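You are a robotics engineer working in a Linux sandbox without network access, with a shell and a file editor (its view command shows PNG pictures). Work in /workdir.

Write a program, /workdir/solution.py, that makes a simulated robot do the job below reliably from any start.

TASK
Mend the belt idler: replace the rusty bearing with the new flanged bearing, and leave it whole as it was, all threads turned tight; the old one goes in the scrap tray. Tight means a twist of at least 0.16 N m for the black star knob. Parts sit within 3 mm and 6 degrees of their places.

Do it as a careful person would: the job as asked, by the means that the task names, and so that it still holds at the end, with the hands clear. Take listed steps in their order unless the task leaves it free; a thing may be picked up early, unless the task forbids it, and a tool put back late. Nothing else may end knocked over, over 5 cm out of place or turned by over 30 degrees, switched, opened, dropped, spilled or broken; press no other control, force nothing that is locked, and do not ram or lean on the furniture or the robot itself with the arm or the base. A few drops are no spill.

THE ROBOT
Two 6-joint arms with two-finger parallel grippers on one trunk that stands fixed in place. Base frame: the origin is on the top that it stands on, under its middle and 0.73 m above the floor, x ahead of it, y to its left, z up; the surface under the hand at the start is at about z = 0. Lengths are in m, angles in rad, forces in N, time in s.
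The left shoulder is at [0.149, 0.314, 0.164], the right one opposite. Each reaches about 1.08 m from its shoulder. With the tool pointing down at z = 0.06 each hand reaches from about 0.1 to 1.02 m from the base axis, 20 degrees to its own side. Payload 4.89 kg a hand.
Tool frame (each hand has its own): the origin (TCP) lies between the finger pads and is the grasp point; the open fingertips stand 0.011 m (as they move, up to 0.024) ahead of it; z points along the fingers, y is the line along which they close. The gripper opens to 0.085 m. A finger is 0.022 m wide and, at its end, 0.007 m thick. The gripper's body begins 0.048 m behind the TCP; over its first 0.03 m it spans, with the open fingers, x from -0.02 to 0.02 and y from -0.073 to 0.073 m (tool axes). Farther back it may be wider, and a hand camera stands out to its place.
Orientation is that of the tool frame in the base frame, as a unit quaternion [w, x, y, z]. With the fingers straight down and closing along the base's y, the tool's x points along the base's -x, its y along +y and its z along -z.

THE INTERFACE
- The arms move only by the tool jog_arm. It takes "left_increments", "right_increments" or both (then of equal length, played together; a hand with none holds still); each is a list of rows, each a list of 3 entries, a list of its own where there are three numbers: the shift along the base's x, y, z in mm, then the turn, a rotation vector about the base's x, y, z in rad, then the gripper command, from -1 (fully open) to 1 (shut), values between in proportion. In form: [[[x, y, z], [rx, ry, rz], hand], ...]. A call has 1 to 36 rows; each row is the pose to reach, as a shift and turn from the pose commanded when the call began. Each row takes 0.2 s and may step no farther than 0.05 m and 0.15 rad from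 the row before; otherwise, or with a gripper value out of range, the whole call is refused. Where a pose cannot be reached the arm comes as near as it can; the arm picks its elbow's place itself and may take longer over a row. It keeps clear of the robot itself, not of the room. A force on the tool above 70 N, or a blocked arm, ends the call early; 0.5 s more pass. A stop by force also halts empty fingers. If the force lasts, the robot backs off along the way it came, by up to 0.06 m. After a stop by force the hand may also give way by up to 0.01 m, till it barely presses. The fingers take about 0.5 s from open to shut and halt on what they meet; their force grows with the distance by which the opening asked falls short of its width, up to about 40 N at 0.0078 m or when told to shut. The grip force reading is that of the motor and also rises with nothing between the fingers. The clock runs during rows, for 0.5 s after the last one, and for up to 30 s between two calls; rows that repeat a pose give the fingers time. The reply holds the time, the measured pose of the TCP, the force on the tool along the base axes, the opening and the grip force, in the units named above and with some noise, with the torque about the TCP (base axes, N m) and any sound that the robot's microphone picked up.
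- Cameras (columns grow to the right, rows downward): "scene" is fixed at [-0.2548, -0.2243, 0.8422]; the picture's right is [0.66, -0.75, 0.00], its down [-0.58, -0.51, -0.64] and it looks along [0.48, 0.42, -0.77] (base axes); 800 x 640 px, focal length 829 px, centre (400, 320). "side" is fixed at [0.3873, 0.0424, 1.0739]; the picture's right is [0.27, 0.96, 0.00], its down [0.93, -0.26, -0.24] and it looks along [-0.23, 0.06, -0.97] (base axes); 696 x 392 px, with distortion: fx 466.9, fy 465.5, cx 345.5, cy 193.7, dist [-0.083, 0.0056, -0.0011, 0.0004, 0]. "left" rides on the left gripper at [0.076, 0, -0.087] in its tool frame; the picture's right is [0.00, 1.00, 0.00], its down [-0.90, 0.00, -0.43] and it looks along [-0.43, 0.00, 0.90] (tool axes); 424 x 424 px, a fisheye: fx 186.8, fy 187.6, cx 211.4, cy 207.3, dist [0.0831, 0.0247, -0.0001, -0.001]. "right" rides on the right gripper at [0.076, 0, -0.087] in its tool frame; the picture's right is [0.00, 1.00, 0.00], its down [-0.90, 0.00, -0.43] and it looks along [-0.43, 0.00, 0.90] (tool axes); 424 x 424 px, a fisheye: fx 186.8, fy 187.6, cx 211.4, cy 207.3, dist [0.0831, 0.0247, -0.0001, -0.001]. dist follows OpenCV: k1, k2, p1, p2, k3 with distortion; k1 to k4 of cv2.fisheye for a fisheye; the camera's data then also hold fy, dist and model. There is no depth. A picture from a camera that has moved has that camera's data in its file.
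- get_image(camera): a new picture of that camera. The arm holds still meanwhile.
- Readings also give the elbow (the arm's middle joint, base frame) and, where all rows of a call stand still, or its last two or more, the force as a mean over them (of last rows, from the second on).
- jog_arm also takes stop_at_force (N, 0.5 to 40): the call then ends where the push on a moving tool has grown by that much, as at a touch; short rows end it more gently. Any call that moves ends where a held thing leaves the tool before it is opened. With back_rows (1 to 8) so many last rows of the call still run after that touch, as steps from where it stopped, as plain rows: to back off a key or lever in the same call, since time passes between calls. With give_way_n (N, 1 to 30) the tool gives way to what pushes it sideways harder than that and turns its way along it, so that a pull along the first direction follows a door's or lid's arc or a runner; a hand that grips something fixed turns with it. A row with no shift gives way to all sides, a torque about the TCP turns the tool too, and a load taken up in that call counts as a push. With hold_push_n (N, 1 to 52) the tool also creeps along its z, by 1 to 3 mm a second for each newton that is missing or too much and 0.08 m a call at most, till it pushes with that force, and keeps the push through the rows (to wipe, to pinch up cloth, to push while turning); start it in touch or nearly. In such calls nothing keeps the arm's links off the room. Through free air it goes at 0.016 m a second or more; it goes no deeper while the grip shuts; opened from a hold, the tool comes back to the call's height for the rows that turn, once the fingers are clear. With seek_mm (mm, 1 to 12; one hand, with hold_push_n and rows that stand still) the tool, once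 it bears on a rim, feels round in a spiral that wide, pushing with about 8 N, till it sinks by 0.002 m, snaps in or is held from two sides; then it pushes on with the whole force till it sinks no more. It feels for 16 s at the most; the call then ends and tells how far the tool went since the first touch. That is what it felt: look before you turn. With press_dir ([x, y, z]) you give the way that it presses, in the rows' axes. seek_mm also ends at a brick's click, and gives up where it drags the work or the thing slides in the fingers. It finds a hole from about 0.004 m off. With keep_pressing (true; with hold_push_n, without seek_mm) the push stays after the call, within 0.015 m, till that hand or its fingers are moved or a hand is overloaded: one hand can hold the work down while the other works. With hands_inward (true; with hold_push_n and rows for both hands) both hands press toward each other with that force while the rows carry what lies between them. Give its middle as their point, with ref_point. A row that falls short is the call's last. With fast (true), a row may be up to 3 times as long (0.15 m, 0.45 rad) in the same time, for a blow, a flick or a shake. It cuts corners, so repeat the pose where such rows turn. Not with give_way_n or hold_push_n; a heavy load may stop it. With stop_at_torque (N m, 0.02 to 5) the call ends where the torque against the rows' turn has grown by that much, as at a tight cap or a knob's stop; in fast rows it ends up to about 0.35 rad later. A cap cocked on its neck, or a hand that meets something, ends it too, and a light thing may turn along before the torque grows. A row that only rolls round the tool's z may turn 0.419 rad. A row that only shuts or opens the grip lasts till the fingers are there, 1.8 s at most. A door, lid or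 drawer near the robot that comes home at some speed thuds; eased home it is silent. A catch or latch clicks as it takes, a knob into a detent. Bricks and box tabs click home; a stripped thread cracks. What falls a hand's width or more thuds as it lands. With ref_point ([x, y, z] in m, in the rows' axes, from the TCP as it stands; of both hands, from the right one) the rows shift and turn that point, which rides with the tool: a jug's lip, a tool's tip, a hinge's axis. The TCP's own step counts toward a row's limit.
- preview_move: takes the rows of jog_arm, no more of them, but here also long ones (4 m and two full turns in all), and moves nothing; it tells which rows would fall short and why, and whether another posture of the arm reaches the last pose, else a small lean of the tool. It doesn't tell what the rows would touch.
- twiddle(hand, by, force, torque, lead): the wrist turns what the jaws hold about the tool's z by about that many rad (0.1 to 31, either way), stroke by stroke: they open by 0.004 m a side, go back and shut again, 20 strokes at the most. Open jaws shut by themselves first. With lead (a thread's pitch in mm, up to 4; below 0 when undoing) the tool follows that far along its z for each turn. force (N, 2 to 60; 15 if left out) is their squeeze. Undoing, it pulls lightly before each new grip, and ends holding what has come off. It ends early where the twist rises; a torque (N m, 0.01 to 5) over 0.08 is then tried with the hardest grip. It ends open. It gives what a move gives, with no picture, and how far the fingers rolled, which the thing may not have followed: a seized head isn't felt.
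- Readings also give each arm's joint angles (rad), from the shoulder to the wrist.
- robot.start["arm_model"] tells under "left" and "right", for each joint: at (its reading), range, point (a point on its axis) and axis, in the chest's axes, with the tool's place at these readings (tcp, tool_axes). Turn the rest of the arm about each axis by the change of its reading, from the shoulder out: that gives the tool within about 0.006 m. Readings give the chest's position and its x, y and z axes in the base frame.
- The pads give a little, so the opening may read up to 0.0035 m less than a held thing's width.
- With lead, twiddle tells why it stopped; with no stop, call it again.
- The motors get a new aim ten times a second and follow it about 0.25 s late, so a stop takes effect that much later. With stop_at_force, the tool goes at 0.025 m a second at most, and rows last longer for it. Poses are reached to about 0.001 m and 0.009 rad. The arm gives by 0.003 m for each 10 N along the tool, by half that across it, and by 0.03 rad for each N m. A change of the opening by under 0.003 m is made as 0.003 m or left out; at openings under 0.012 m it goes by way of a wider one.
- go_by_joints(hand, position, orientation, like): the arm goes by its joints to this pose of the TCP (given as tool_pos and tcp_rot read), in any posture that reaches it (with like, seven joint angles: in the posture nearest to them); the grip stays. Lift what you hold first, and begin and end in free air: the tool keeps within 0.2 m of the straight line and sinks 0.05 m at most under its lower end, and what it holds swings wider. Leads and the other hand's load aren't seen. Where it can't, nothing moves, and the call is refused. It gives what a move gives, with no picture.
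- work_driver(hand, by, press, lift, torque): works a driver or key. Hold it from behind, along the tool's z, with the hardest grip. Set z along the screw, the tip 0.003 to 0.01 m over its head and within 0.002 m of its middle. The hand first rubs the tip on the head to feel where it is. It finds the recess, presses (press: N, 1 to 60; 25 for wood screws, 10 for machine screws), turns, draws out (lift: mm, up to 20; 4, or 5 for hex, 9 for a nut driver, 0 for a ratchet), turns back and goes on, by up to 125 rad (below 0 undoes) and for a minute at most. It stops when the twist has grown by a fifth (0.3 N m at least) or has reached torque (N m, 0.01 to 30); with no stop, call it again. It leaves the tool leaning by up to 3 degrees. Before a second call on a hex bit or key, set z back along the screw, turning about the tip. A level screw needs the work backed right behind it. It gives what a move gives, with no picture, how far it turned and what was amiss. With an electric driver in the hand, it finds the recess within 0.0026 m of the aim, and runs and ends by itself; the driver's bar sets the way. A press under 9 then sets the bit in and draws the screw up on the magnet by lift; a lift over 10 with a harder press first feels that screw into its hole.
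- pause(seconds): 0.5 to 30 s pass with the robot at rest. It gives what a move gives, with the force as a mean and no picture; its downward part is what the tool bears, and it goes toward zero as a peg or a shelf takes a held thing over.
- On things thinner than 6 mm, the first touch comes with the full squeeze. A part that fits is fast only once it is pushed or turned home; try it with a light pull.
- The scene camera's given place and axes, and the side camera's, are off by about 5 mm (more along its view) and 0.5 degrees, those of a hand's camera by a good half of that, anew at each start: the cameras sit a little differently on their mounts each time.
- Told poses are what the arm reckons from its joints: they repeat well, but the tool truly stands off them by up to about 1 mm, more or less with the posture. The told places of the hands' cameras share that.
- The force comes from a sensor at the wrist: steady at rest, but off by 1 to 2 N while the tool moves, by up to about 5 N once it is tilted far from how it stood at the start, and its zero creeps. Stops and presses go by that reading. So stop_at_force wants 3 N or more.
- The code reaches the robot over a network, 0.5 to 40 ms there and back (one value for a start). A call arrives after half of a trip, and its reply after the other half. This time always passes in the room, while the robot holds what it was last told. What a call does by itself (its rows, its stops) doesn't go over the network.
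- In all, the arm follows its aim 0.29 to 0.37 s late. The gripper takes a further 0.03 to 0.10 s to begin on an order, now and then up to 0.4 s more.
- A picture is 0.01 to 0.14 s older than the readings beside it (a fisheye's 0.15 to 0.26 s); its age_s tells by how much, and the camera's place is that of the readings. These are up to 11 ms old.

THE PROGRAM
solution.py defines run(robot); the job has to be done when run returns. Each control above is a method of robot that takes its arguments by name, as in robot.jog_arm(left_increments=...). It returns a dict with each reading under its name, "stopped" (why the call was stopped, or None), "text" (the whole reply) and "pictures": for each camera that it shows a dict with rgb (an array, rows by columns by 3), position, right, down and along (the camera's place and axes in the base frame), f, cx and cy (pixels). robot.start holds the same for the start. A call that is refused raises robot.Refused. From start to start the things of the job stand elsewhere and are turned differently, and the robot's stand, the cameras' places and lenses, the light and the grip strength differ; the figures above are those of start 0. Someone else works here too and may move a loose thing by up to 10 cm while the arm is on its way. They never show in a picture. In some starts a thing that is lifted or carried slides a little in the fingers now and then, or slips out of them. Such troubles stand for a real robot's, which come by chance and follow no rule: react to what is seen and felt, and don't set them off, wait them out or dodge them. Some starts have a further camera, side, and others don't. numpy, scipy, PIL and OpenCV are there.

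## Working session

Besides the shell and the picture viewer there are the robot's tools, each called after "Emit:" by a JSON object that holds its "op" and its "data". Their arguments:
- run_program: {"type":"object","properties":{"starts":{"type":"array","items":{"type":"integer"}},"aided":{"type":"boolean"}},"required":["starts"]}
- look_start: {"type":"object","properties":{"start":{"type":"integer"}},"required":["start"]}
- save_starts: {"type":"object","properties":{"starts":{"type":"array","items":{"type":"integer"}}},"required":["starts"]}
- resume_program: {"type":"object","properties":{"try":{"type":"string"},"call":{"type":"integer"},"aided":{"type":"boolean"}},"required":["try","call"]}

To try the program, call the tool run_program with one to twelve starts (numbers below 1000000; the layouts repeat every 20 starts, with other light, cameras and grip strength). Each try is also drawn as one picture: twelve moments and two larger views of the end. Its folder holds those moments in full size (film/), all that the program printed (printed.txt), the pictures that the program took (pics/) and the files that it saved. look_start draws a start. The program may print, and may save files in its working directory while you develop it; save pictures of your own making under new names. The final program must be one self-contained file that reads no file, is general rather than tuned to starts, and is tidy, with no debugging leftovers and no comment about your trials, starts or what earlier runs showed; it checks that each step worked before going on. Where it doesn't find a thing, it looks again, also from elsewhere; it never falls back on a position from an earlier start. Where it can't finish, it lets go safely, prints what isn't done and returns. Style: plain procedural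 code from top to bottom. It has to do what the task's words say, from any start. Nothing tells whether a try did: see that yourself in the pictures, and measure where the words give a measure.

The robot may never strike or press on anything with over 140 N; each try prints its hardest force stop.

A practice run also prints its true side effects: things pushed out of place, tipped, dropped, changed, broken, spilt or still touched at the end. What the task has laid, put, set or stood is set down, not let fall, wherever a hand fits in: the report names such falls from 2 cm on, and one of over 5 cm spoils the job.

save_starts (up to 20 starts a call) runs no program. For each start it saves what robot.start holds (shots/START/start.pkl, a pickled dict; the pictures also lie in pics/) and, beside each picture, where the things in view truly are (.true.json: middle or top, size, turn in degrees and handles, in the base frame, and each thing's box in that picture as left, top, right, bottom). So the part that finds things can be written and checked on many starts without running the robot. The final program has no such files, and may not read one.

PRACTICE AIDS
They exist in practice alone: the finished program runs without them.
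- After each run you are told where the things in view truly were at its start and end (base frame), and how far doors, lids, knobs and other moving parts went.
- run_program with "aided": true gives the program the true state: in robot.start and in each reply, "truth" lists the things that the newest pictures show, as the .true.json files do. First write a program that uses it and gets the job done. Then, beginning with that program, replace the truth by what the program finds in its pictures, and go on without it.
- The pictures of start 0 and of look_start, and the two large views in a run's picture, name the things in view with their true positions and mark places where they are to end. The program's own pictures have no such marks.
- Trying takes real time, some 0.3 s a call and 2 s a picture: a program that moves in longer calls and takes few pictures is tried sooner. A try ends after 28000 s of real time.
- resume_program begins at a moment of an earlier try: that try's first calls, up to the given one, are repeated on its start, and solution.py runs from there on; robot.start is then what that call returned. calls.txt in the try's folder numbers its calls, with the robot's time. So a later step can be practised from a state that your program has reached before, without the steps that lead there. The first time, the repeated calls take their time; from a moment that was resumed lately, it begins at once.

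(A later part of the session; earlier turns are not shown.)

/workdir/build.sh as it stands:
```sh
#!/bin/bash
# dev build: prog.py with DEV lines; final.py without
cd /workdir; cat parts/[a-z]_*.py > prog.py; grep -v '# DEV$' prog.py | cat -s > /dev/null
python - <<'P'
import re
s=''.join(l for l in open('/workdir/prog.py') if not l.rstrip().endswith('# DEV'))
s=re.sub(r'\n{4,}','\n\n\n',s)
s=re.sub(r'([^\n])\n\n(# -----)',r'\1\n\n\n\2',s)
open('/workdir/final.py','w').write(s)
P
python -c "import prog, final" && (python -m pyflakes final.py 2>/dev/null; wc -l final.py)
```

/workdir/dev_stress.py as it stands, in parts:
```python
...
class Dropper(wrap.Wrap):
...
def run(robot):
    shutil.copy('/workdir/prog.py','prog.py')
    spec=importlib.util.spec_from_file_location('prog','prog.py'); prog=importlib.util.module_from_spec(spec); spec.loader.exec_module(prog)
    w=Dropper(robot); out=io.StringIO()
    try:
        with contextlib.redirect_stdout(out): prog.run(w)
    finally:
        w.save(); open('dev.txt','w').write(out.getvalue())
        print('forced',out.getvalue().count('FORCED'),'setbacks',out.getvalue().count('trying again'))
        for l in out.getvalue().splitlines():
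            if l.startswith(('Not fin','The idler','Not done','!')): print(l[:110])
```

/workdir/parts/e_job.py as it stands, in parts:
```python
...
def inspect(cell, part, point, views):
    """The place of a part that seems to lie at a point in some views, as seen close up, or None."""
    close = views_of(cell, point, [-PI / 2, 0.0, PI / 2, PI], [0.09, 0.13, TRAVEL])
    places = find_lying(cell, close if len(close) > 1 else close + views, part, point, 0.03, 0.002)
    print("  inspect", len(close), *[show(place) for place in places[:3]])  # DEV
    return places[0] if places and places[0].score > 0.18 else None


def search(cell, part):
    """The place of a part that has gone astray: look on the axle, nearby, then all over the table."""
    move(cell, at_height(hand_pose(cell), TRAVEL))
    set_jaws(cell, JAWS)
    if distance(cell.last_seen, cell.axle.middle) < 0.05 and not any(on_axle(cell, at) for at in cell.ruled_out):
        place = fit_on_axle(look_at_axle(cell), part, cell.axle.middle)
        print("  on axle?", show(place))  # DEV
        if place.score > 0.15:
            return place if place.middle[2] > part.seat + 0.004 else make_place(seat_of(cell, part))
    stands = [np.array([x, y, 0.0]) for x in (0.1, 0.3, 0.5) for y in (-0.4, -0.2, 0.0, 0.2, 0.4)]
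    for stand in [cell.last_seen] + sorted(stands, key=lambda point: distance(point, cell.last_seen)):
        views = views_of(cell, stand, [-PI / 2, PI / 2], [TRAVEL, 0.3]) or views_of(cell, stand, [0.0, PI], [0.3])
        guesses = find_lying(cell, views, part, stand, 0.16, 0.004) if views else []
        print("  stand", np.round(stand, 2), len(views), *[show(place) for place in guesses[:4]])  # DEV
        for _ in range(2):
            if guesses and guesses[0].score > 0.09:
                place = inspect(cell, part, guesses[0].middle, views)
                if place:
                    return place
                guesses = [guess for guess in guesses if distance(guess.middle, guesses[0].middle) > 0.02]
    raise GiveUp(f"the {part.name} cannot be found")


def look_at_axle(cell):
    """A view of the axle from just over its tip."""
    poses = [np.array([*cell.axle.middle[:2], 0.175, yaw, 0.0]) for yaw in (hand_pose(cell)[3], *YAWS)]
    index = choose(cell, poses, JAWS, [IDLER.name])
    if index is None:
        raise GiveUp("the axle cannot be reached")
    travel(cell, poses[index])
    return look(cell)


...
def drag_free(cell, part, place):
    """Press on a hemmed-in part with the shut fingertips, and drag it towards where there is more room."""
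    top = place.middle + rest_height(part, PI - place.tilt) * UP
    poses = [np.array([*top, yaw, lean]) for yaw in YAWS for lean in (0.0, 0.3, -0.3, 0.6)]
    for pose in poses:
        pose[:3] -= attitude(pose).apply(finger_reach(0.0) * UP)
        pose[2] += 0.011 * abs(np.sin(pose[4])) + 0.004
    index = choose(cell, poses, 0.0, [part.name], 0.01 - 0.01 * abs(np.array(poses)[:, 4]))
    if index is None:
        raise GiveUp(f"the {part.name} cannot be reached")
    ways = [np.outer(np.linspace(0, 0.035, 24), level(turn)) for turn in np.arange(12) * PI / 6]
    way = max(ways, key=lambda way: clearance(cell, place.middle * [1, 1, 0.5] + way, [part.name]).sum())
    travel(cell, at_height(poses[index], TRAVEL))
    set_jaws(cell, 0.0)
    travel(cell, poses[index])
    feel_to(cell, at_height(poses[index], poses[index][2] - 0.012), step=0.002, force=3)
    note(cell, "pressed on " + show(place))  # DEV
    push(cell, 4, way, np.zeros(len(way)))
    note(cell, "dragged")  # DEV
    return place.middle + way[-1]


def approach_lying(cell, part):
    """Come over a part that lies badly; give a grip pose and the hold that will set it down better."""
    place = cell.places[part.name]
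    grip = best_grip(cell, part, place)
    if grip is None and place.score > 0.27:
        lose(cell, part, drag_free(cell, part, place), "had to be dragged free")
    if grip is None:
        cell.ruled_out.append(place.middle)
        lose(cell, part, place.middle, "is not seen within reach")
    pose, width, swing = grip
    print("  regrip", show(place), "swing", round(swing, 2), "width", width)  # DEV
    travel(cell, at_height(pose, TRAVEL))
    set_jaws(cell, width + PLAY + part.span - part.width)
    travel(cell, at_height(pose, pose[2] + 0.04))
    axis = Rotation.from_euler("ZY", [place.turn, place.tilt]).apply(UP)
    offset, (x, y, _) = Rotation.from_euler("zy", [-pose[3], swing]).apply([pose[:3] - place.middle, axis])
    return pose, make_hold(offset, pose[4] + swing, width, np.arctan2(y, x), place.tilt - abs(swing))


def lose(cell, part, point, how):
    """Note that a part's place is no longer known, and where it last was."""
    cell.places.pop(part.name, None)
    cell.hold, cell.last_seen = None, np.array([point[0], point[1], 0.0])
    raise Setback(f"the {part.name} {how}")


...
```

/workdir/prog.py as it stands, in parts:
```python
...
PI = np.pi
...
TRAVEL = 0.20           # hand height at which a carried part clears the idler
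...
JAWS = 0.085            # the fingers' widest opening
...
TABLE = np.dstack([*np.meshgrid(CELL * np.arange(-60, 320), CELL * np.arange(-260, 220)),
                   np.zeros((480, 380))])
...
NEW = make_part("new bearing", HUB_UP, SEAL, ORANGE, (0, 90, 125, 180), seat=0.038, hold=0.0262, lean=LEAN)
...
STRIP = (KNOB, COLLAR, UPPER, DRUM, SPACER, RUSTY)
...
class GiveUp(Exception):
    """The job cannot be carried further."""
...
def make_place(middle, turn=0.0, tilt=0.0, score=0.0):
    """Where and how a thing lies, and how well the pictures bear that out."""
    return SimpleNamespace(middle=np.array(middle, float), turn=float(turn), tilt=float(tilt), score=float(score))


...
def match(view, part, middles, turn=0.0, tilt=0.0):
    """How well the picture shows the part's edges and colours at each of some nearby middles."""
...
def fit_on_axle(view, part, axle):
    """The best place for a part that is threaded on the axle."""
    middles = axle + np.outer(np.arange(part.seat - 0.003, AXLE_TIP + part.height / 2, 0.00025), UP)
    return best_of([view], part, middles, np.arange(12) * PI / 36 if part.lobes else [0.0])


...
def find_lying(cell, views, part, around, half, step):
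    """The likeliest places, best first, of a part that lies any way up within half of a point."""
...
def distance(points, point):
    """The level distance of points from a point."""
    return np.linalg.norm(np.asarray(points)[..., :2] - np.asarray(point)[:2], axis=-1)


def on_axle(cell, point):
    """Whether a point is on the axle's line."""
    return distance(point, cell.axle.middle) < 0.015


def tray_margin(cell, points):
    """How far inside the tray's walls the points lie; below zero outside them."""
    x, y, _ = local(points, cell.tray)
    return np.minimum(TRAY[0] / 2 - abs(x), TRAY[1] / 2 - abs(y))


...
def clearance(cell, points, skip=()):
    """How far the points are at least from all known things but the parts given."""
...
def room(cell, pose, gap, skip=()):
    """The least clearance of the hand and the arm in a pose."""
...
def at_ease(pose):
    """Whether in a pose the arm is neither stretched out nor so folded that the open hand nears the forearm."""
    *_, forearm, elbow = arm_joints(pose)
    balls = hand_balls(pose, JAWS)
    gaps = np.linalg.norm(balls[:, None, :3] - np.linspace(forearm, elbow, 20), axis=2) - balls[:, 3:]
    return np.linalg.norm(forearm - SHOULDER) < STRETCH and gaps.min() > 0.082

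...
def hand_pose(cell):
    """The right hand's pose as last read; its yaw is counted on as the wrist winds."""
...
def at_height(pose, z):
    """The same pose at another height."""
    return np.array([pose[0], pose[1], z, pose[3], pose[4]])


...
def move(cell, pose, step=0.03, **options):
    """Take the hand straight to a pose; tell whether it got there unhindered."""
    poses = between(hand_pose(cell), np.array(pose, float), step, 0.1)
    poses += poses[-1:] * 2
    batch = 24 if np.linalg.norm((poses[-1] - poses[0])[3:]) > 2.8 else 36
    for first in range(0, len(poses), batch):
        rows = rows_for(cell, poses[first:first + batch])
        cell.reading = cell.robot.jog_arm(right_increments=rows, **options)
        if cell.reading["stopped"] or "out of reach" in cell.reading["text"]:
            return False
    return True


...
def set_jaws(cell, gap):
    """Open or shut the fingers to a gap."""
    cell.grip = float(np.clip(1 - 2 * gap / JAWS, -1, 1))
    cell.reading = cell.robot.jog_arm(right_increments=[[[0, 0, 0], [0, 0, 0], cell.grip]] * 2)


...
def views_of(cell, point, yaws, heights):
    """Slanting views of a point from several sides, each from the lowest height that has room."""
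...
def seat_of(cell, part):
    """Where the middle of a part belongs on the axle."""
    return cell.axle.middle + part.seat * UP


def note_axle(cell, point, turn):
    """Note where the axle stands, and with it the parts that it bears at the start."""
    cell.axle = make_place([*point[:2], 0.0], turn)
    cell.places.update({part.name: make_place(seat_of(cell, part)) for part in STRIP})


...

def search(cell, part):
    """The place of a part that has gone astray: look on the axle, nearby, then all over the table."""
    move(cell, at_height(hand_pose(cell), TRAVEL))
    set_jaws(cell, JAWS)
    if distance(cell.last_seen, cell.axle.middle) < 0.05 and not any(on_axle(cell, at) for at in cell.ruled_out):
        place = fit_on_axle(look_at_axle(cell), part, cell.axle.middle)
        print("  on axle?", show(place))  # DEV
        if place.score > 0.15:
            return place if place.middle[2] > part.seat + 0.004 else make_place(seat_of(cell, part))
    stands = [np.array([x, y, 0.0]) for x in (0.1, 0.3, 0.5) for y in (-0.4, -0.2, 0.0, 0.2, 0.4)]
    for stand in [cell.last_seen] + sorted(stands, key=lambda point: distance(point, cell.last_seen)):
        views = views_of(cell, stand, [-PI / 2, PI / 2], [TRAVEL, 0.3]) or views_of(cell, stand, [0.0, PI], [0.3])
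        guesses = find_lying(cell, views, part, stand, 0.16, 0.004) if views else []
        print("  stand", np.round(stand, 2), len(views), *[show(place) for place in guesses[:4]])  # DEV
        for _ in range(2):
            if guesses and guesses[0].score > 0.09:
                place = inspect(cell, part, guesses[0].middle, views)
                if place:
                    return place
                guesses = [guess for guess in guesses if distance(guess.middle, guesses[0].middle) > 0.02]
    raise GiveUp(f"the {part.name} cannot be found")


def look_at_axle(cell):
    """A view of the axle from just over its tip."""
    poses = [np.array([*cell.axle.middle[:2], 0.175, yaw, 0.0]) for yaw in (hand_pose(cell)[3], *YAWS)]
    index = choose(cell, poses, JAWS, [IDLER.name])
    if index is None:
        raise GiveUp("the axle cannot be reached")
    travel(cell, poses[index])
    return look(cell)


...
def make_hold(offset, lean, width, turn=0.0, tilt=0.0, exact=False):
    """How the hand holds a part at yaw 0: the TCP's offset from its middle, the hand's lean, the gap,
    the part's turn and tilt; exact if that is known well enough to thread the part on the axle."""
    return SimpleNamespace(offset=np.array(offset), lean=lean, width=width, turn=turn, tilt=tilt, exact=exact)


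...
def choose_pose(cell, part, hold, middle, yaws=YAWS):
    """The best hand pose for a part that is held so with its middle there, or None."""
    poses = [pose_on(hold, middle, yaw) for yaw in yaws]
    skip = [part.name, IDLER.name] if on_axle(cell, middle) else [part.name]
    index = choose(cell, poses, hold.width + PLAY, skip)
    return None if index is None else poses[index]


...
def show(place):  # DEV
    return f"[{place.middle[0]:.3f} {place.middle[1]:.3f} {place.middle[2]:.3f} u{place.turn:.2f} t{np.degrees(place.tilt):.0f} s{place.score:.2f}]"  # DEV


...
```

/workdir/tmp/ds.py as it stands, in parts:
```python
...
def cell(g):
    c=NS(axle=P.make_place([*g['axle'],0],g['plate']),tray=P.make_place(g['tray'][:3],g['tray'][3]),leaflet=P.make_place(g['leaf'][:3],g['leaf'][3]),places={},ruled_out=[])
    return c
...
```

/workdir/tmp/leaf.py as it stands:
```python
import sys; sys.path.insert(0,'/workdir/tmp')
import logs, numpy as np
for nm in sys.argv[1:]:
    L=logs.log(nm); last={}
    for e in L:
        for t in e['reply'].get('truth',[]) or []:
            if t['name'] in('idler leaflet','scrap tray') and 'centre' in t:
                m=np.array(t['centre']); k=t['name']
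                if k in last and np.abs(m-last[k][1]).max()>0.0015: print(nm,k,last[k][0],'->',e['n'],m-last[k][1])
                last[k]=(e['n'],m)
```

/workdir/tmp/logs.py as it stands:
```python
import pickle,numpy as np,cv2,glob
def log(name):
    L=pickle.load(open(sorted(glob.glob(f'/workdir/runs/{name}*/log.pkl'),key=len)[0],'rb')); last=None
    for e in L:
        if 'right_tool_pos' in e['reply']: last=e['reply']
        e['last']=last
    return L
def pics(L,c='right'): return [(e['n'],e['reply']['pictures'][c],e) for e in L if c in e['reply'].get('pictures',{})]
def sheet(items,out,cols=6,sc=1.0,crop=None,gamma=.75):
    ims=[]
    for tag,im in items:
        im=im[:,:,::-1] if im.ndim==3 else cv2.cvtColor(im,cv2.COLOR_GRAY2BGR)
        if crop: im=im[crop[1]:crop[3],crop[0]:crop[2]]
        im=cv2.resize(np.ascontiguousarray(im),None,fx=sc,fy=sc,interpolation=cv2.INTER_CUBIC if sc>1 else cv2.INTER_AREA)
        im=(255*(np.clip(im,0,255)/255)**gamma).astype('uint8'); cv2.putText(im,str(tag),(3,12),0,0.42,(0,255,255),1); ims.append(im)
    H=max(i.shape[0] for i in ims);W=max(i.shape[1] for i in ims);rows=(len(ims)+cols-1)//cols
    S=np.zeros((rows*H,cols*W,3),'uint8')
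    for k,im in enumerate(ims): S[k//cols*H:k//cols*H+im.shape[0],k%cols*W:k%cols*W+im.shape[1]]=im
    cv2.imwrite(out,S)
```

View /workdir/runs/024_start173/film.png

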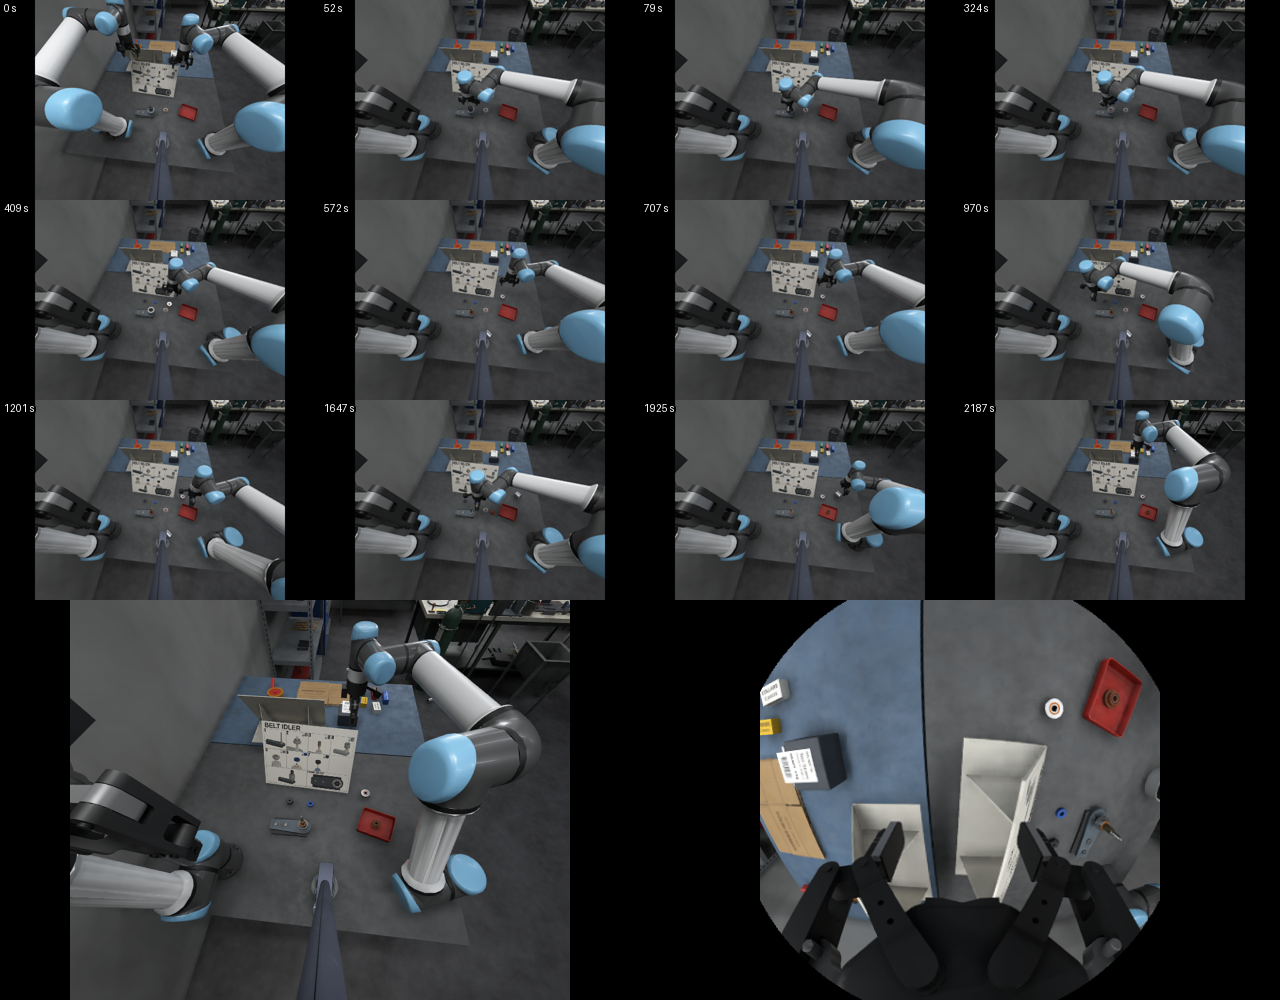

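```bash
cd /workdir && for f in runs/024_*/dev.txt; do grep -B1 -H "not seen within\|^Not fin" $f | grep -v "^--" | cut -c6-150; done; grep -n "  inspect" runs/024_start173/dev.txt | tail -4 | cut -c1-150
```

```text
024_start168/dev.txt-  inspect 0 [0.081 -0.337 0.014 u1.67 t90 s0.35] [0.081 -0.337 0.014 u1.66 t90 s0.35] [0.081 -0.337 0.014 u1.66 t90 s0.35]
024_start168/dev.txt:Not finished: the thrust collar cannot be reached. Still to do: take off the thrust collar; take off the upper bearing; take
024_start173/dev.txt-  inspect 0 [0.579 -0.084 0.031 u1.61 t80 s0.19] [0.579 -0.085 0.033 u1.62 t75 s0.19] [0.567 -0.112 0.032 u0.83 t89 s0.06]
024_start173/dev.txt:Setback: the drum is not seen within reach; trying again.
024_start173/dev.txt-  inspect 0 [0.655 -0.074 0.031 u1.72 t80 s0.22] [0.655 -0.074 0.031 u1.72 t80 s0.22] [0.642 -0.080 0.032 u0.10 t86 s0.17]
024_start173/dev.txt:Setback: the drum is not seen within reach; trying again.
024_start173/dev.txt-  inspect 0 [0.762 0.096 0.028 u1.59 t90 s0.27] [0.762 0.096 0.028 u1.59 t90 s0.27] [0.764 0.094 0.028 u0.10 t90 s0.26]
024_start173/dev.txt:Setback: the drum is not seen within reach; trying again.
024_start173/dev.txt-  inspect 0 [0.643 0.120 0.030 u1.53 t83 s0.21] [0.643 0.120 0.030 u1.53 t83 s0.21] [0.645 0.139 0.037 u1.68 t83 s0.17]
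024_start173/dev.txt:Setback: the drum is not seen within reach; trying again.
024_start173/dev.txt-  inspect 0 [0.649 0.171 0.037 u1.40 t85 s0.19] [0.649 0.140 0.033 u1.71 t81 s0.19] [0.651 0.190 0.035 u1.62 t83 s0.18]
024_start173/dev.txt:Setback: the drum is not seen within reach; trying again.
024_start173/dev.txt-  inspect 0 [0.649 0.139 0.031 u1.68 t83 s0.21] [0.649 0.140 0.031 u1.68 t83 s0.21] [0.675 0.171 0.040 u1.67 t84 s0.18]
024_start173/dev.txt:Setback: the drum is not seen within reach; trying again.
024_start173/dev.txt-  inspect 0 [0.652 0.191 0.036 u1.67 t81 s0.18] [0.676 0.172 0.036 u1.77 t88 s0.16] [0.670 0.203 0.029 u2.12 t91 s0.14]
024_start173/dev.txt:Setback: the drum is not seen within reach; trying again.
024_start173/dev.txt-  inspect 0 [0.578 -0.084 0.032 u1.57 t77 s0.18] [0.578 -0.084 0.032 u1.57 t77 s0.18] [0.580 -0.105 0.038 u1.78 t91 s0.10]
024_start173/dev.txt:Setback: the drum is not seen within reach; trying again.
024_start173/dev.txt-  inspect 0 [0.640 -0.029 0.035 u3.05 t109 s0.20] [0.645 -0.026 0.030 u1.52 t96 s0.13] [0.639 -0.007 0.035 u0.00 t69 s0.11]
024_start173/dev.txt:Setback: the drum is not seen within reach; trying again.
024_start173/dev.txt-  inspect 0 [0.760 0.096 0.028 u1.54 t90 s0.30] [0.762 0.104 0.028 u-0.02 t90 s0.19] [0.752 0.099 0.028 u3.06 t90 s0.16]
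024_start173/dev.txt:Not finished: the drum cannot be reached. Still to do: fit the drum; fit the upper bearing; fit the thrust collar; screw the
259:  inspect 4 [0.462 -0.169 0.030 u0.15 t0 s0.04] [0.476 -0.126 0.029 u0.69 t94 s0.03] [0.451 -0.153 0.034 u1.56 t99 s-0.04]
261:  inspect 0 [0.636 -0.086 0.037 u3.13 t110 s0.16] [0.639 -0.088 0.031 u1.41 t99 s0.14] [0.664 -0.079 0.030 u1.65 t85 s0.14]
262:  inspect 0 [0.640 -0.029 0.035 u3.05 t109 s0.20] [0.645 -0.026 0.030 u1.52 t96 s0.13] [0.639 -0.007 0.035 u0.00 t69 s0.11]
266:  inspect 0 [0.760 0.096 0.028 u1.54 t90 s0.30] [0.762 0.104 0.028 u-0.02 t90 s0.19] [0.752 0.099 0.028 u3.06 t90 s0.16]
```

```bash
cd /workdir && python - <<'P'
def sub(f,a,b):
    s=open(f).read(); assert s.count(a)==1,(f,a,s.count(a)); open(f,'w').write(s.replace(a,b))
E='parts/e_job.py'
sub(E,'''    places = find_lying(cell, close if len(close) > 1 else close + views, part, point, 0.03, 0.002)
''','''    views, least = (close, 0.18) if len(close) > 1 else (close + views, 0.27)
    places = find_lying(cell, views, part, point, 0.03, 0.002)
''')
sub(E,'places[0].score > 0.18 else None','places[0].score > least else None')
sub(E,'''    if grip is None and place.score > 0.27:
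        lose(cell, part, drag_free(cell, part, place), "had to be dragged free")
    if grip is None:
        cell.ruled_out.append(place.middle)
        lose(cell, part, place.middle, "is not seen within reach")
''','''    if grip is None:
        if place.score > 0.27 and drag_free(cell, part, place):
            lose(cell, part, hand_pose(cell), "had to be dragged free")
        cell.ruled_out.append(place.middle)
        lose(cell, part, cell.last_seen, "is not seen within reach")
''')
sub(E,'''    """Press on a hemmed-in part with the shut fingertips, and drag it towards where there is more room."""
''','''    """Press on a hemmed-in part with the shut fingertips and drag it towards where there is more room;
    tell whether that could be done."""
''')
sub(E,'''    if index is None:
        raise GiveUp(f"the {part.name} cannot be reached")
    ways =''','''    if index is None:
        return False
    ways =''')
sub(E,'''    return place.middle + way[-1]
''','''    return True
''')
sub(E,'''    raise GiveUp(f"the {part.name} cannot be found")''','''    raise GiveUp(f"the {part.name} cannot be found within reach")''')
s=open('dev_stress.py').read()
s=s.replace("    w=Dropper(robot); out=io.StringIO()\n","""    w=Dropper(robot); out=io.StringIO(); real=prog.best_grip; done=set()
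    def fake(cell,part,place):
        fr={f.function:f.frame for f in inspect.stack(0)}
        if 'approach_lying' in fr:
            key=(part.name,fr['bring'].f_locals['put'].__name__)
            if key not in done and place.score>0.27: done.add(key); return None
        return real(cell,part,place)
    prog.best_grip=fake
""")
open('dev_drag.py','w').write(s)
P
./build.sh; cp dev_drag.py solution.py; grep -n "last_seen" parts/e_job.py
```

```text
1167 final.py
75:    if distance(cell.last_seen, cell.axle.middle) < 0.05 and not any(on_axle(cell, at) for at in cell.ruled_out):
81:    for stand in [cell.last_seen] + sorted(stands, key=lambda point: distance(point, cell.last_seen)):
215:        lose(cell, part, cell.last_seen, "is not seen within reach")
229:    cell.hold, cell.last_seen = None, np.array([point[0], point[1], 0.0])
328:    cell.last_seen = middle
523:                           axle=None, tray=None, leaflet=None, places={}, hold=None, last_seen=None,
```

```bash
cd /workdir && python - <<'P'
def sub(f,a,b):
    s=open(f).read(); assert s.count(a)==1,(f,a,s.count(a)); open(f,'w').write(s.replace(a,b))
sub('parts/e_job.py','hold=None, last_seen=None,','hold=None, last_seen=np.zeros(3),')
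P
./build.sh
```

```text
1167 final.py
```

Emit:
{"op": "run_program", "data": {"starts": [182,183,184,186,189,190], "aided": true}}

```text
start 182: the program ran to its end; ended at 1402 s after 629 calls; force stops 0; side effects: none; picture: runs/025_start182/film.png
truly, at the start (base frame, m): flanged bearing middle [0.317, 0.058, 0.01], turned 16.0 degrees; idler drum middle [0.235, 0.115, 0.073], turned -90.0 degrees; flanged bearing middle [0.235, 0.115, 0.098], turned -90.0 degrees; thrust collar middle [0.235, 0.115, 0.114], turned -90.0 degrees; black star knob middle [0.235, 0.115, 0.132], turned -90.0 degrees; rusty bearing middle [0.235, 0.115, 0.048], turned -90.0 degrees; scrap tray top [0.282, -0.143, 0.004], turned 11.0 degrees; idler leaflet middle [0.584, 0.078, 0.133], turned -88.0 degrees; scrap tray middle [0.282, -0.143, 0.015], turned 11.0 degrees
truly, at the end (base frame, m): flanged bearing middle [0.235, 0.115, 0.048], turned 14.0 degrees; idler drum middle [0.235, 0.115, 0.073], turned -136.0 degrees; flanged bearing middle [0.235, 0.115, 0.098], turned -80.0 degrees; thrust collar middle [0.235, 0.115, 0.114], turned -150.0 degrees; black star knob middle [0.235, 0.115, 0.132], turned -135.0 degrees; rusty bearing middle [0.28, -0.145, 0.014], turned -154.0 degrees; scrap tray top [0.282, -0.143, 0.004], turned 11.0 degrees; scrap tray middle [0.282, -0.143, 0.015], turned 11.0 degrees; idler leaflet middle [0.584, 0.078, 0.133], turned -88.0 degrees
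forced 5 setbacks 9
The idler is mended, and the rusty bearing is in the scrap tray.

start 183: the program ran to its end; ended at 1582 s after 698 calls; force stops 0; side effects: idler bearing old was dropped, not set down; picture: runs/025_start183/film.png
truly, at the start (base frame, m): flanged bearing middle [0.322, -0.016, 0.01], turned 101.0 degrees; idler drum middle [0.285, 0.065, 0.073], turned -90.0 degrees; flanged bearing middle [0.285, 0.065, 0.098], turned -90.0 degrees; thrust collar middle [0.285, 0.065, 0.114], turned -90.0 degrees; black star knob middle [0.285, 0.065, 0.132], turned -90.0 degrees; scrap tray top [0.295, -0.244, 0.004], turned -109.0 degrees; idler leaflet middle [0.595, 0.012, 0.133], turned -100.0 degrees
truly, at the end (base frame, m): flanged bearing middle [0.285, 0.065, 0.048], turned 78.0 degrees; idler drum middle [0.285, 0.065, 0.073], turned -109.0 degrees; flanged bearing middle [0.285, 0.065, 0.098], turned -18.0 degrees; thrust collar middle [0.285, 0.065, 0.114], turned -90.0 degrees; black star knob middle [0.285, 0.065, 0.132], turned 15.0 degrees; rusty bearing middle [0.294, -0.246, 0.014], turned 175.0 degrees; scrap tray top [0.295, -0.244, 0.004], turned -109.0 degrees; idler leaflet middle [0.6, 0.013, 0.133], turned -99.0 degrees; scrap tray middle [0.295, -0.244, 0.015], turned -109.0 degrees
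forced 4 setbacks 11
The idler is mended, and the rusty bearing is in the scrap tray.

start 184: the program ran to its end; ended at 808 s after 328 calls; force stops 0; side effects: none; picture: runs/025_start184/film.png
truly, at the start (base frame, m): flanged bearing middle [0.224, 0.248, 0.01], turned -19.0 degrees; idler drum middle [0.135, 0.115, 0.073], turned -90.0 degrees; flanged bearing middle [0.135, 0.115, 0.098], turned -90.0 degrees; thrust collar middle [0.135, 0.115, 0.114], turned -90.0 degrees; black star knob middle [0.135, 0.115, 0.132], turned -90.0 degrees; rusty bearing middle [0.135, 0.115, 0.048], turned -90.0 degrees; scrap tray top [0.177, -0.113, 0.004], turned -66.0 degrees; idler leaflet middle [0.442, 0.166, 0.133], turned -90.0 degrees; scrap tray middle [0.177, -0.113, 0.015], turned -66.0 degrees
truly, at the end (base frame, m): flanged bearing middle [0.224, 0.248, 0.01], turned -19.0 degrees; brass spacer middle [0.135, 0.115, 0.073], turned -97.0 degrees; idler drum middle [0.48, -0.14, 0.025], turned -135.0 degrees; flanged bearing middle [0.36, -0.14, 0.01], turned -105.0 degrees; thrust collar middle [0.26, 0.02, 0.006], turned -90.0 degrees; black star knob middle [0.261, 0.12, 0.012], turned -170.0 degrees; rusty bearing middle [0.135, 0.115, 0.048], turned -90.0 degrees; scrap tray top [0.177, -0.113, 0.004], turned -66.0 degrees
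forced 2 setbacks 2
Not finished: the spacer cannot be found within reach. Still to do: take off the spacer; put the rusty bearing

start 186: the program ran to its end; ended at 1631 s after 715 calls; force stops 0; side effects: idler collar was dropped, not set down; idler bearing old was dropped, not set down; picture: runs/025_start186/film.png
truly, at the start (base frame, m): flanged bearing middle [0.293, -0.066, 0.01], turned -62.0 degrees; idler drum middle [0.285, 0.065, 0.073], turned -90.0 degrees; flanged bearing middle [0.285, 0.065, 0.098], turned -90.0 degrees; thrust collar middle [0.285, 0.065, 0.114], turned -90.0 degrees; black star knob middle [0.285, 0.065, 0.132], turned -90.0 degrees; rusty bearing middle [0.285, 0.065, 0.048], turned -90.0 degrees; scrap tray top [0.157, -0.08, 0.004], turned 167.0 degrees; idler leaflet middle [0.582, 0.097, 0.133], turned -106.0 degrees
truly, at the end (base frame, m): flanged bearing middle [0.285, 0.065, 0.048], turned -74.0 degrees; idler drum middle [0.285, 0.065, 0.073], turned -111.0 degrees; flanged bearing middle [0.285, 0.065, 0.098], turned -106.0 degrees; thrust collar middle [0.285, 0.065, 0.114], turned -88.0 degrees; black star knob middle [0.285, 0.065, 0.132], turned -138.0 degrees; rusty bearing middle [0.158, -0.078, 0.014], turned 108.0 degrees; scrap tray top [0.157, -0.08, 0.004], turned 167.0 degrees; scrap tray middle [0.157, -0.08, 0.015], turned 167.0 degrees; idler leaflet middle [0.582, 0.097, 0.133], turned -106.0 degrees
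forced 8 setbacks 13
The idler is mended, and the rusty bearing is in the scrap tray.

start 189: the program ran to its end; ended at 1732 s after 819 calls; force stops 0; side effects: idler bearing old was dropped, not set down; picture: runs/025_start189/film.png
truly, at the start (base frame, m): flanged bearing middle [0.132, 0.165, 0.01], turned -144.0 degrees; idler drum middle [0.235, 0.115, 0.073], turned -90.0 degrees; flanged bearing middle [0.235, 0.115, 0.098], turned -90.0 degrees; thrust collar middle [0.235, 0.115, 0.114], turned -90.0 degrees; black star knob middle [0.235, 0.115, 0.132], turned -90.0 degrees; rusty bearing middle [0.235, 0.115, 0.048], turned -90.0 degrees; scrap tray top [0.32, -0.246, 0.004], turned -109.0 degrees; idler leaflet middle [0.515, 0.175, 0.133], turned -99.0 degrees
truly, at the end (base frame, m): flanged bearing middle [0.235, 0.115, 0.048], turned -143.0 degrees; idler drum middle [0.235, 0.115, 0.073], turned -149.0 degrees; flanged bearing middle [0.235, 0.115, 0.098], turned -117.0 degrees; thrust collar middle [0.235, 0.115, 0.114], turned -59.0 degrees; black star knob middle [0.235, 0.115, 0.132], turned -106.0 degrees; rusty bearing middle [0.319, -0.255, 0.014], turned -95.0 degrees; scrap tray top [0.32, -0.246, 0.004], turned -109.0 degrees; idler leaflet middle [0.515, 0.175, 0.133], turned -99.0 degrees; scrap tray middle [0.32, -0.246, 0.015], turned -109.0 degrees
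forced 6 setbacks 12
The idler is mended, and the rusty bearing is in the scrap tray.

start 190: the program ran to its end; ended at 2360 s after 1210 calls; force stops 0; side effects: idler roller was dropped, not set down; idler bearing top was dropped, not set down; idler bearing old was dropped, not set down; idler collar was dropped, not set down; picture: runs/025_start190/film.png
truly, at the start (base frame, m): flanged bearing middle [0.317, 0.138, 0.01], turned 127.0 degrees; idler drum middle [0.185, 0.065, 0.073], turned -90.0 degrees; flanged bearing middle [0.185, 0.065, 0.098], turned -90.0 degrees; thrust collar middle [0.185, 0.065, 0.114], turned -90.0 degrees; black star knob middle [0.185, 0.065, 0.132], turned -90.0 degrees; scrap tray top [0.219, -0.121, 0.004], turned -56.0 degrees; idler leaflet middle [0.487, 0.018, 0.133], turned -92.0 degrees
truly, at the end (base frame, m): flanged bearing middle [0.185, 0.065, 0.048], turned 127.0 degrees; idler drum middle [0.185, 0.065, 0.073], turned -107.0 degrees; flanged bearing middle [0.185, 0.065, 0.098], turned -74.0 degrees; thrust collar middle [0.185, 0.065, 0.114], turned -91.0 degrees; black star knob middle [0.185, 0.065, 0.132], turned 89.0 degrees; rusty bearing middle [0.221, -0.116, 0.014], turned 170.0 degrees; scrap tray top [0.218, -0.121, 0.004], turned -56.0 degrees; scrap tray middle [0.218, -0.121, 0.015], turned -56.0 degrees; idler leaflet middle [0.518, 0.018, 0.133], turned -84.0 degrees
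forced 7 setbacks 21
The idler is mended, and the rusty bearing is in the scrap tray.
```

```bash
cd /workdir; export OMP_NUM_THREADS=1; n=$(grep -n FORCED runs/025_start184/dev.txt | tail -1 | cut -d: -f1); sed -n "$n,$((n+7))p" runs/025_start184/dev.txt | cut -c1-170; for f in runs/025_*/dev.txt; do python - $f <<'P'
import sys,re
T=open(sys.argv[1]).read().splitlines()
for i,l in enumerate(T):
    if l.startswith('pressed on'):
        nxt=next((m for m in T[i:] if m.startswith('  inspect')),'')
        print(sys.argv[1][14:17],l[11:50],re.search(r'F \[.*?\]',l).group(0),'|',re.search(r'\[.*?\] F \[.*?\]',T[i+1]).group(0),'|',T[i+2][13:24],nxt[10:52])
P
done; python tmp/leaf.py 025_start190 025_start183; grep -h FORCED runs/025_start190/dev.txt
```

```text
FORCED drop of ('spacer', 'put_aside') [0.135 0.115 0.2  ] # 148
lifted #148 t512 [134.9, 114.9, 200.1, 2.62, -0.01] F [0.2, 0.3, -0.5] gap 0.0 stopped in row 1 the held thing left the tool
Setback: the spacer has slipped out of the fingers; trying again.
setback #149 t513 [134.9, 114.9, 200.1, 2.62, -0.01] F [0.2, 0.0, -0.4] gap 0.0341 
  choose [0.135, 0.115, 0.175, 2.618, 0.0] 0.131
  on axle? [0.135 0.115 0.074 u0.00 t0 s0.13]
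  stand [0.13 0.11 0.  ] 2 [0.137 0.080 0.016 u1.52 t92 s0.09] [0.135 0.073 0.016 u1.68 t97 s0.09] [0.134 0.195 0.022 u0.55 t0 s0.08] [0.198 -0.040 0.018 u1.96 t100 s0.08
  stand [0.1 0.2 0. ] 2 [0.142 0.078 0.024 u1.98 t95 s0.13] [0.142 0.078 0.024 u1.98 t95 s0.13] [0.139 0.087 0.036 u0.80 t0 s0.12] [0.139 0.087 0.036 u0.80 t0 s0.12]
182 [0.146 -0.017 0.012 u0.25 t180 s0.60] # F [0.8, -0.5, 0.3] | [111.8, -17.2, 47.2, 3.14, 0.0] F [2.1, 0.1, 2.2] | star knob h 4 [0.111 -0.018 0.012 u0.25 t180 s0.59] [0
183 [0.190 0.087 0.010 u0.08 t180 s0.62] #1 F [-2.0, -0.8, 0.6] | [149.3, 86.0, 45.8, 3.4, 0.3] F [-0.2, 0.3, 2.9] | upper beari 4 [0.155 0.087 0.010 u0.14 t180 s0.62] [0.
183 [0.093 0.123 0.009 u2.82 t90 s0.37] #30 F [-0.9, 0.5, 1.8] | [58.1, 124.2, 42.1, -1.57, -0.0] F [1.4, -1.2, 6.4] | spacer had  4 [0.062 0.124 0.009 u2.81 t90 s0.36] [0.0
186 [0.462 0.094 0.006 u0.80 t0 s0.75] #620 F [1.2, 1.0, 1.3] | [425.4, 113.5, 38.1, -0.25, -0.3] F [2.6, -0.8, 4.4] | thrust coll 4 [0.433 0.111 0.006 u0.69 t0 s0.76] [0.43
189 [0.267 0.073 0.012 u0.11 t180 s0.52] #8 F [-0.5, -0.2, 1.4] | [274.9, 38.4, 48.2, 3.15, -0.29] F [-0.1, 1.2, 3.4] | star knob h 4 [0.266 0.038 0.012 u0.17 t180 s0.56] [0.
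189 [0.178 -0.279 0.012 u0.30 t180 s0.53] # F [1.6, -0.3, -0.3] | [148.6, -253.2, 48.1, -1.56, -0.3] F [3.7, -2.0, 4.6] | star knob h 2 [0.149 -0.261 0.012 u0.28 t180 s0.47] [0
190 [0.340 0.006 0.010 u0.77 t180 s0.61] #1 F [-0.2, -0.4, 0.2] | [340.1, -28.3, 43.6, 2.35, -0.0] F [-0.3, 1.4, 2.3] | upper beari 4 [0.340 -0.029 0.010 u0.26 t180 s0.61] [0
190 [0.328 -0.172 0.025 u0.70 t0 s0.60] #29 F [0.3, -0.8, 0.5] | [327.9, -207.2, 49.9, 3.15, 0.01] F [-0.4, 0.8, 0.6] | drum had to 4 [0.329 -0.206 0.025 u0.63 t0 s0.61] [0.3
190 [0.171 0.009 0.016 u0.67 t180 s0.45] #4 F [-1.1, -0.2, 1.1] | [153.2, -28.8, 33.9, 1.57, -0.3] F [-0.6, -0.1, 0.4] | rusty beari 4 [0.171 0.011 0.011 u0.60 t180 s0.45] [0.
190 [0.424 -0.317 0.021 u2.36 t90 s0.33] #6 F [0.1, -1.1, 0.8] | [423.7, -350.9, 60.1, -0.52, 0.0] F [-0.4, -0.9, 0.4] | upper beari 3 [0.442 -0.349 0.010 u0.39 t0 s0.57] [0.4
190 [0.223 0.008 0.014 u2.82 t58 s0.28] #84 F [-1.1, -0.9, 1.9] | [192.9, -16.9, 49.0, -1.57, 0.3] F [-0.5, 0.0, 1.2] | star knob h 4 [0.214 0.013 0.015 u2.78 t90 s0.19] [0.2
025_start190 idler leaflet 247 -> 248 [0.03 0.   0.  ]
025_start183 idler leaflet 584 -> 585 [0.005 0.001 0.   ]
FORCED drop of ('upper bearing', 'put_aside') [ 0.297 -0.132  0.199] # 89
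FORCED drop of ('drum', 'put_aside') [ 0.415 -0.171  0.27 ] # 248
FORCED drop of ('spacer', 'put_aside') [0.185 0.064 0.201] # 359
FORCED drop of ('rusty bearing', 'put_in_tray') [ 0.214 -0.074  0.2  ] # 395
FORCED drop of ('drum', 'slide_on') [ 0.54 -0.3   0.34] # 566
FORCED drop of ('thrust collar', 'slide_on') [0.235 0.14  0.2  ] # 689
FORCED drop of ('star knob', 'screw_on') [0.185 0.065 0.2  ] # 759
```

```bash
cd /workdir && python - <<'P'
import glob,re,collections
pos=collections.defaultdict(list); q=collections.defaultdict(list)
for f in sorted(glob.glob('runs/02[0-5]_*/dev.txt')):
    T=open(f).read().splitlines(); part=None
    for i,l in enumerate(T):
        m=re.match(r'  seat (.*) felt (\S+) seen (\S+) (\S+)',l)
        if m: pos[m[1]].append(float(m[4]))
        m=re.match(r'Setback: the (star knob|thrust collar|upper bearing|new bearing|rusty bearing|drum|spacer)',l)
        if m: part=m[1]
        m=re.match(r'  on axle\? \[\S+ \S+ (\S+) .* s(\S+)\]',l)
        if m: q[part].append((float(m[2]),m[1]))
import numpy as np
for k,v in pos.items(): print('seated',k,len(v),np.round(np.percentile(v,[0,5,25,50,100]),2))
for k,v in q.items(): print('asked',k,[f'{a}@{b[2:]}' for a,b in sorted(v)])
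P
```

```text
seated new bearing 46 [0.19 0.24 0.28 0.32 0.47]
seated spacer 45 [0.07 0.13 0.2  0.22 0.39]
seated drum 44 [0.39 0.5  0.58 0.65 0.77]
seated upper bearing 43 [0.3  0.38 0.46 0.48 0.66]
seated thrust collar 43 [0.34 0.43 0.5  0.55 0.68]
seated star knob 42 [0.4  0.44 0.49 0.56 0.64]
asked star knob ['0.0@137', '0.0@139', '0.0@141', '0.01@129', '0.01@129', '0.01@139', '0.02@138', '0.03@129', '0.05@129', '0.5@140', '0.5@141', '0.55@139', '0.55@140', '0.6@139', '0.6@140']
asked drum ['-0.01@128', '-0.0@085', '0.48@071', '0.48@074', '0.62@071', '0.65@071', '0.66@071', '0.68@072', '0.69@071', '0.72@072', '0.75@071', '0.76@073', '0.77@072']
asked thrust collar ['0.04@112', '0.04@113', '0.04@115', '0.05@112', '0.05@112', '0.06@114', '0.06@116', '0.06@116', '0.08@112', '0.08@114', '0.08@114', '0.09@112', '0.4@114', '0.48@115', '0.65@113', '0.66@113', '0.66@113']
asked rusty bearing ['0.21@046', '0.36@045', '0.43@045']
asked spacer ['0.0@072', '-0.0@132', '0.01@136', '0.01@144', '0.02@076', '0.06@072', '0.08@076', '0.13@074', '0.17@073', '0.21@072', '0.27@070', '0.27@072', '0.33@070']
asked upper bearing ['0.1@101', '0.14@099', '0.14@102', '0.36@096', '0.41@098', '0.52@096', '0.76@099']
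asked new bearing ['0.0@045', '0.0@051', '0.0@052', '0.0@054', '0.0@067', '0.01@053', '0.02@045']
```

```bash
cd /workdir && python - <<'P'
def sub(f,a,b):
    s=open(f).read(); assert s.count(a)==1,(f,a,s.count(a)); open(f,'w').write(s.replace(a,b))
E='parts/e_job.py'
s=open(E).read()
a=s.index('def search(cell'); b=s.index('def look_at_axle')
s=s[:a]+'''def search_round(cell, part, point):
    """The place of a part on the stretch of table round a point, or None."""
    views = views_of(cell, point, [-PI / 2, PI / 2], [TRAVEL, 0.3]) or views_of(cell, point, [0.0, PI], [0.3])
    guesses = find_lying(cell, views, part, point, 0.16, 0.004) if views else []
    print("  stand", np.round(point, 2), len(views), *[show(place) for place in guesses[:4]])  # DEV
    for _ in range(2):
        if guesses and guesses[0].score > 0.09:
            place = inspect(cell, part, guesses[0].middle, views)
            if place:
                return place
            guesses = [guess for guess in guesses if distance(guess.middle, guesses[0].middle) > 0.02]
    return None


def search(cell, part):
    """The place of a part that has gone astray: look on the axle, nearby, then all over the table."""
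    move(cell, at_height(hand_pose(cell), TRAVEL))
    set_jaws(cell, JAWS)
    seat = make_place(seat_of(cell, part))
    if distance(cell.last_seen, seat.middle) < 0.05 and not any(on_axle(cell, at) for at in cell.ruled_out):
        place = fit_on_axle(look_at_axle(cell), part, cell.axle.middle)
        print("  on axle?", show(place))  # DEV
        if place.score > 0.15:
            return place if place.middle[2] > part.seat + 0.004 else seat
        return search_round(cell, part, cell.last_seen) or seat     # hard to see there: the fingers will tell
    points = [np.array([x, y, 0.0]) for x in (0.1, 0.3, 0.5) for y in (-0.4, -0.2, 0.0, 0.2, 0.4)]
    for point in [cell.last_seen] + sorted(points, key=lambda point: distance(point, cell.last_seen)):
        place = search_round(cell, part, point)
        if place:
            return place
    raise GiveUp(f"the {part.name} cannot be found within reach")


'''+s[b:]
open(E,'w').write(s)
P
./build.sh; export OMP_NUM_THREADS=1; python - <<'P'
import sys,glob,re; sys.path.insert(0,'/workdir')
import prog as g, numpy as np
from types import SimpleNamespace as S
g.reachable=lambda cell,pose: g.at_ease(pose) and g.at_ease(g.at_height(pose,.2))
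g.hand_pose=lambda cell: np.array([0.3,0,0.2,1.0,0]); g.print=lambda *a:None
lay={}
for f in sorted(glob.glob('runs/02[0-5]_*/dev.txt')):
    k=int(re.search(r'start(\d+)',f)[1])%20; l=[l for l in open(f) if l.startswith('survey')][0]
    lay[k]=[g.make_place([float(x) for x in m[:3]],float(m[3])) for m in re.findall(r'\[(\S+) (\S+) (\S+) u(\S+)',l)]
for k,(tray,leaf,idl,new) in sorted(lay.items()):
    out=[]
    for W in (0.06,0.12):
        c=S(tray=tray,leaflet=leaf,places={g.NEW.name:new},tried=[]); g.note_axle(c,idl.middle,np.pi/2); o=[]
        for part in g.STRIP[:-1]:
            del c.places[part.name]; hold=g.make_hold([0,0,part.hold],0,part.width)
            spots=g.TABLE[::10,::10].reshape(-1,3); d=g.distance
            gaps=np.minimum.reduce([g.clearance(c,spots),-g.tray_margin(c,spots),0.28-abs(d(spots,g.SHOULDER)-0.54),spots[:,0]-0.08,spots[:,1]+0.46,*(d(spots,at)-r-0.08 for at,r in g.ROBOT_FEET)])
            m=np.minimum(gaps-part.span/2,0.06)-W*d(spots,c.axle.middle)
            for _ in range(10):
                i=m.argmax(); mid=spots[i]+part.height/2*g.UP
                if g.choose_pose(c,part,hold,mid) is not None: break
                m[d(spots,mid)<.06]=-1
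            o.append(f"{100*d(mid,c.axle.middle):.0f}/{1000*(g.clearance(c,spots[i])-part.span/2):.0f}"); c.places[part.name]=g.make_place(mid)
        out.append(' '.join(f'{x:6}' for x in o))
    print(f'{k:2}',' | '.join(out))
P
```

```text
1177 final.py
 0 12/63  16/65  16/63  28/57  10/55  | 12/63  16/65  16/63  23/54  10/55 
 1 12/62  16/64  24/60  40/61  12/55  | 12/62  16/64  24/60  12/36  22/50 
 2 11/64  13/72  19/65  42/61  17/59  | 11/64  13/72  19/65  19/45  9/45  
 3 12/60  14/60  15/63  18/61  18/60  | 12/60  14/60  15/63  18/61  18/60 
 4 12/59  15/56  34/72  42/65  38/59  | 12/59  15/56  34/72  42/65  8/33  
 5 22/60  15/49  35/71  40/63  9/45   | 22/60  15/49  9/33   35/64  13/45 
 6 15/70  14/60  23/60  31/73  21/65  | 15/70  14/60  23/60  31/73  11/57 
 7 11/64  18/65  28/65  37/71  10/47  | 11/64  18/65  28/65  10/28  11/51 
 8 11/66  13/72  16/65  22/63  20/60  | 11/66  13/72  16/65  22/63  20/60 
 9 11/66  21/71  25/60  35/61  12/55  | 11/66  20/59  25/60  12/36  13/50 
10 11/56  23/60  39/66  48/73  17/51  | 11/56  21/58  17/39  39/59  22/49 
11 11/60  13/60  15/65  21/69  21/65  | 11/60  13/60  15/65  21/69  11/52 
12 22/62  12/51  36/67  44/69  10/53  | 12/49  10/48  22/57  11/32  9/45  
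13 15/60  12/54  34/60  43/64  12/54  | 15/60  12/54  10/41  10/28  20/62 
14 12/64  15/64  18/61  25/60  19/59  | 12/64  15/64  16/59  25/60  10/51 
15 12/68  16/72  30/62  40/68  14/57  | 12/68  16/72  14/45  32/63  19/59 
16 12/68  20/59  25/67  28/60  28/59  | 12/68  20/59  25/67  28/60  14/55 
17 11/64  12/66  16/63  17/58  27/63  | 11/64  12/66  15/59  16/56  10/47 
18 13/66  14/60  22/51  38/65  20/59  | 13/66  14/60  10/41  22/44  20/59 
19 15/68  22/62  32/61  41/71  12/47  | 15/68  22/62  32/61  12/28  18/49 
```

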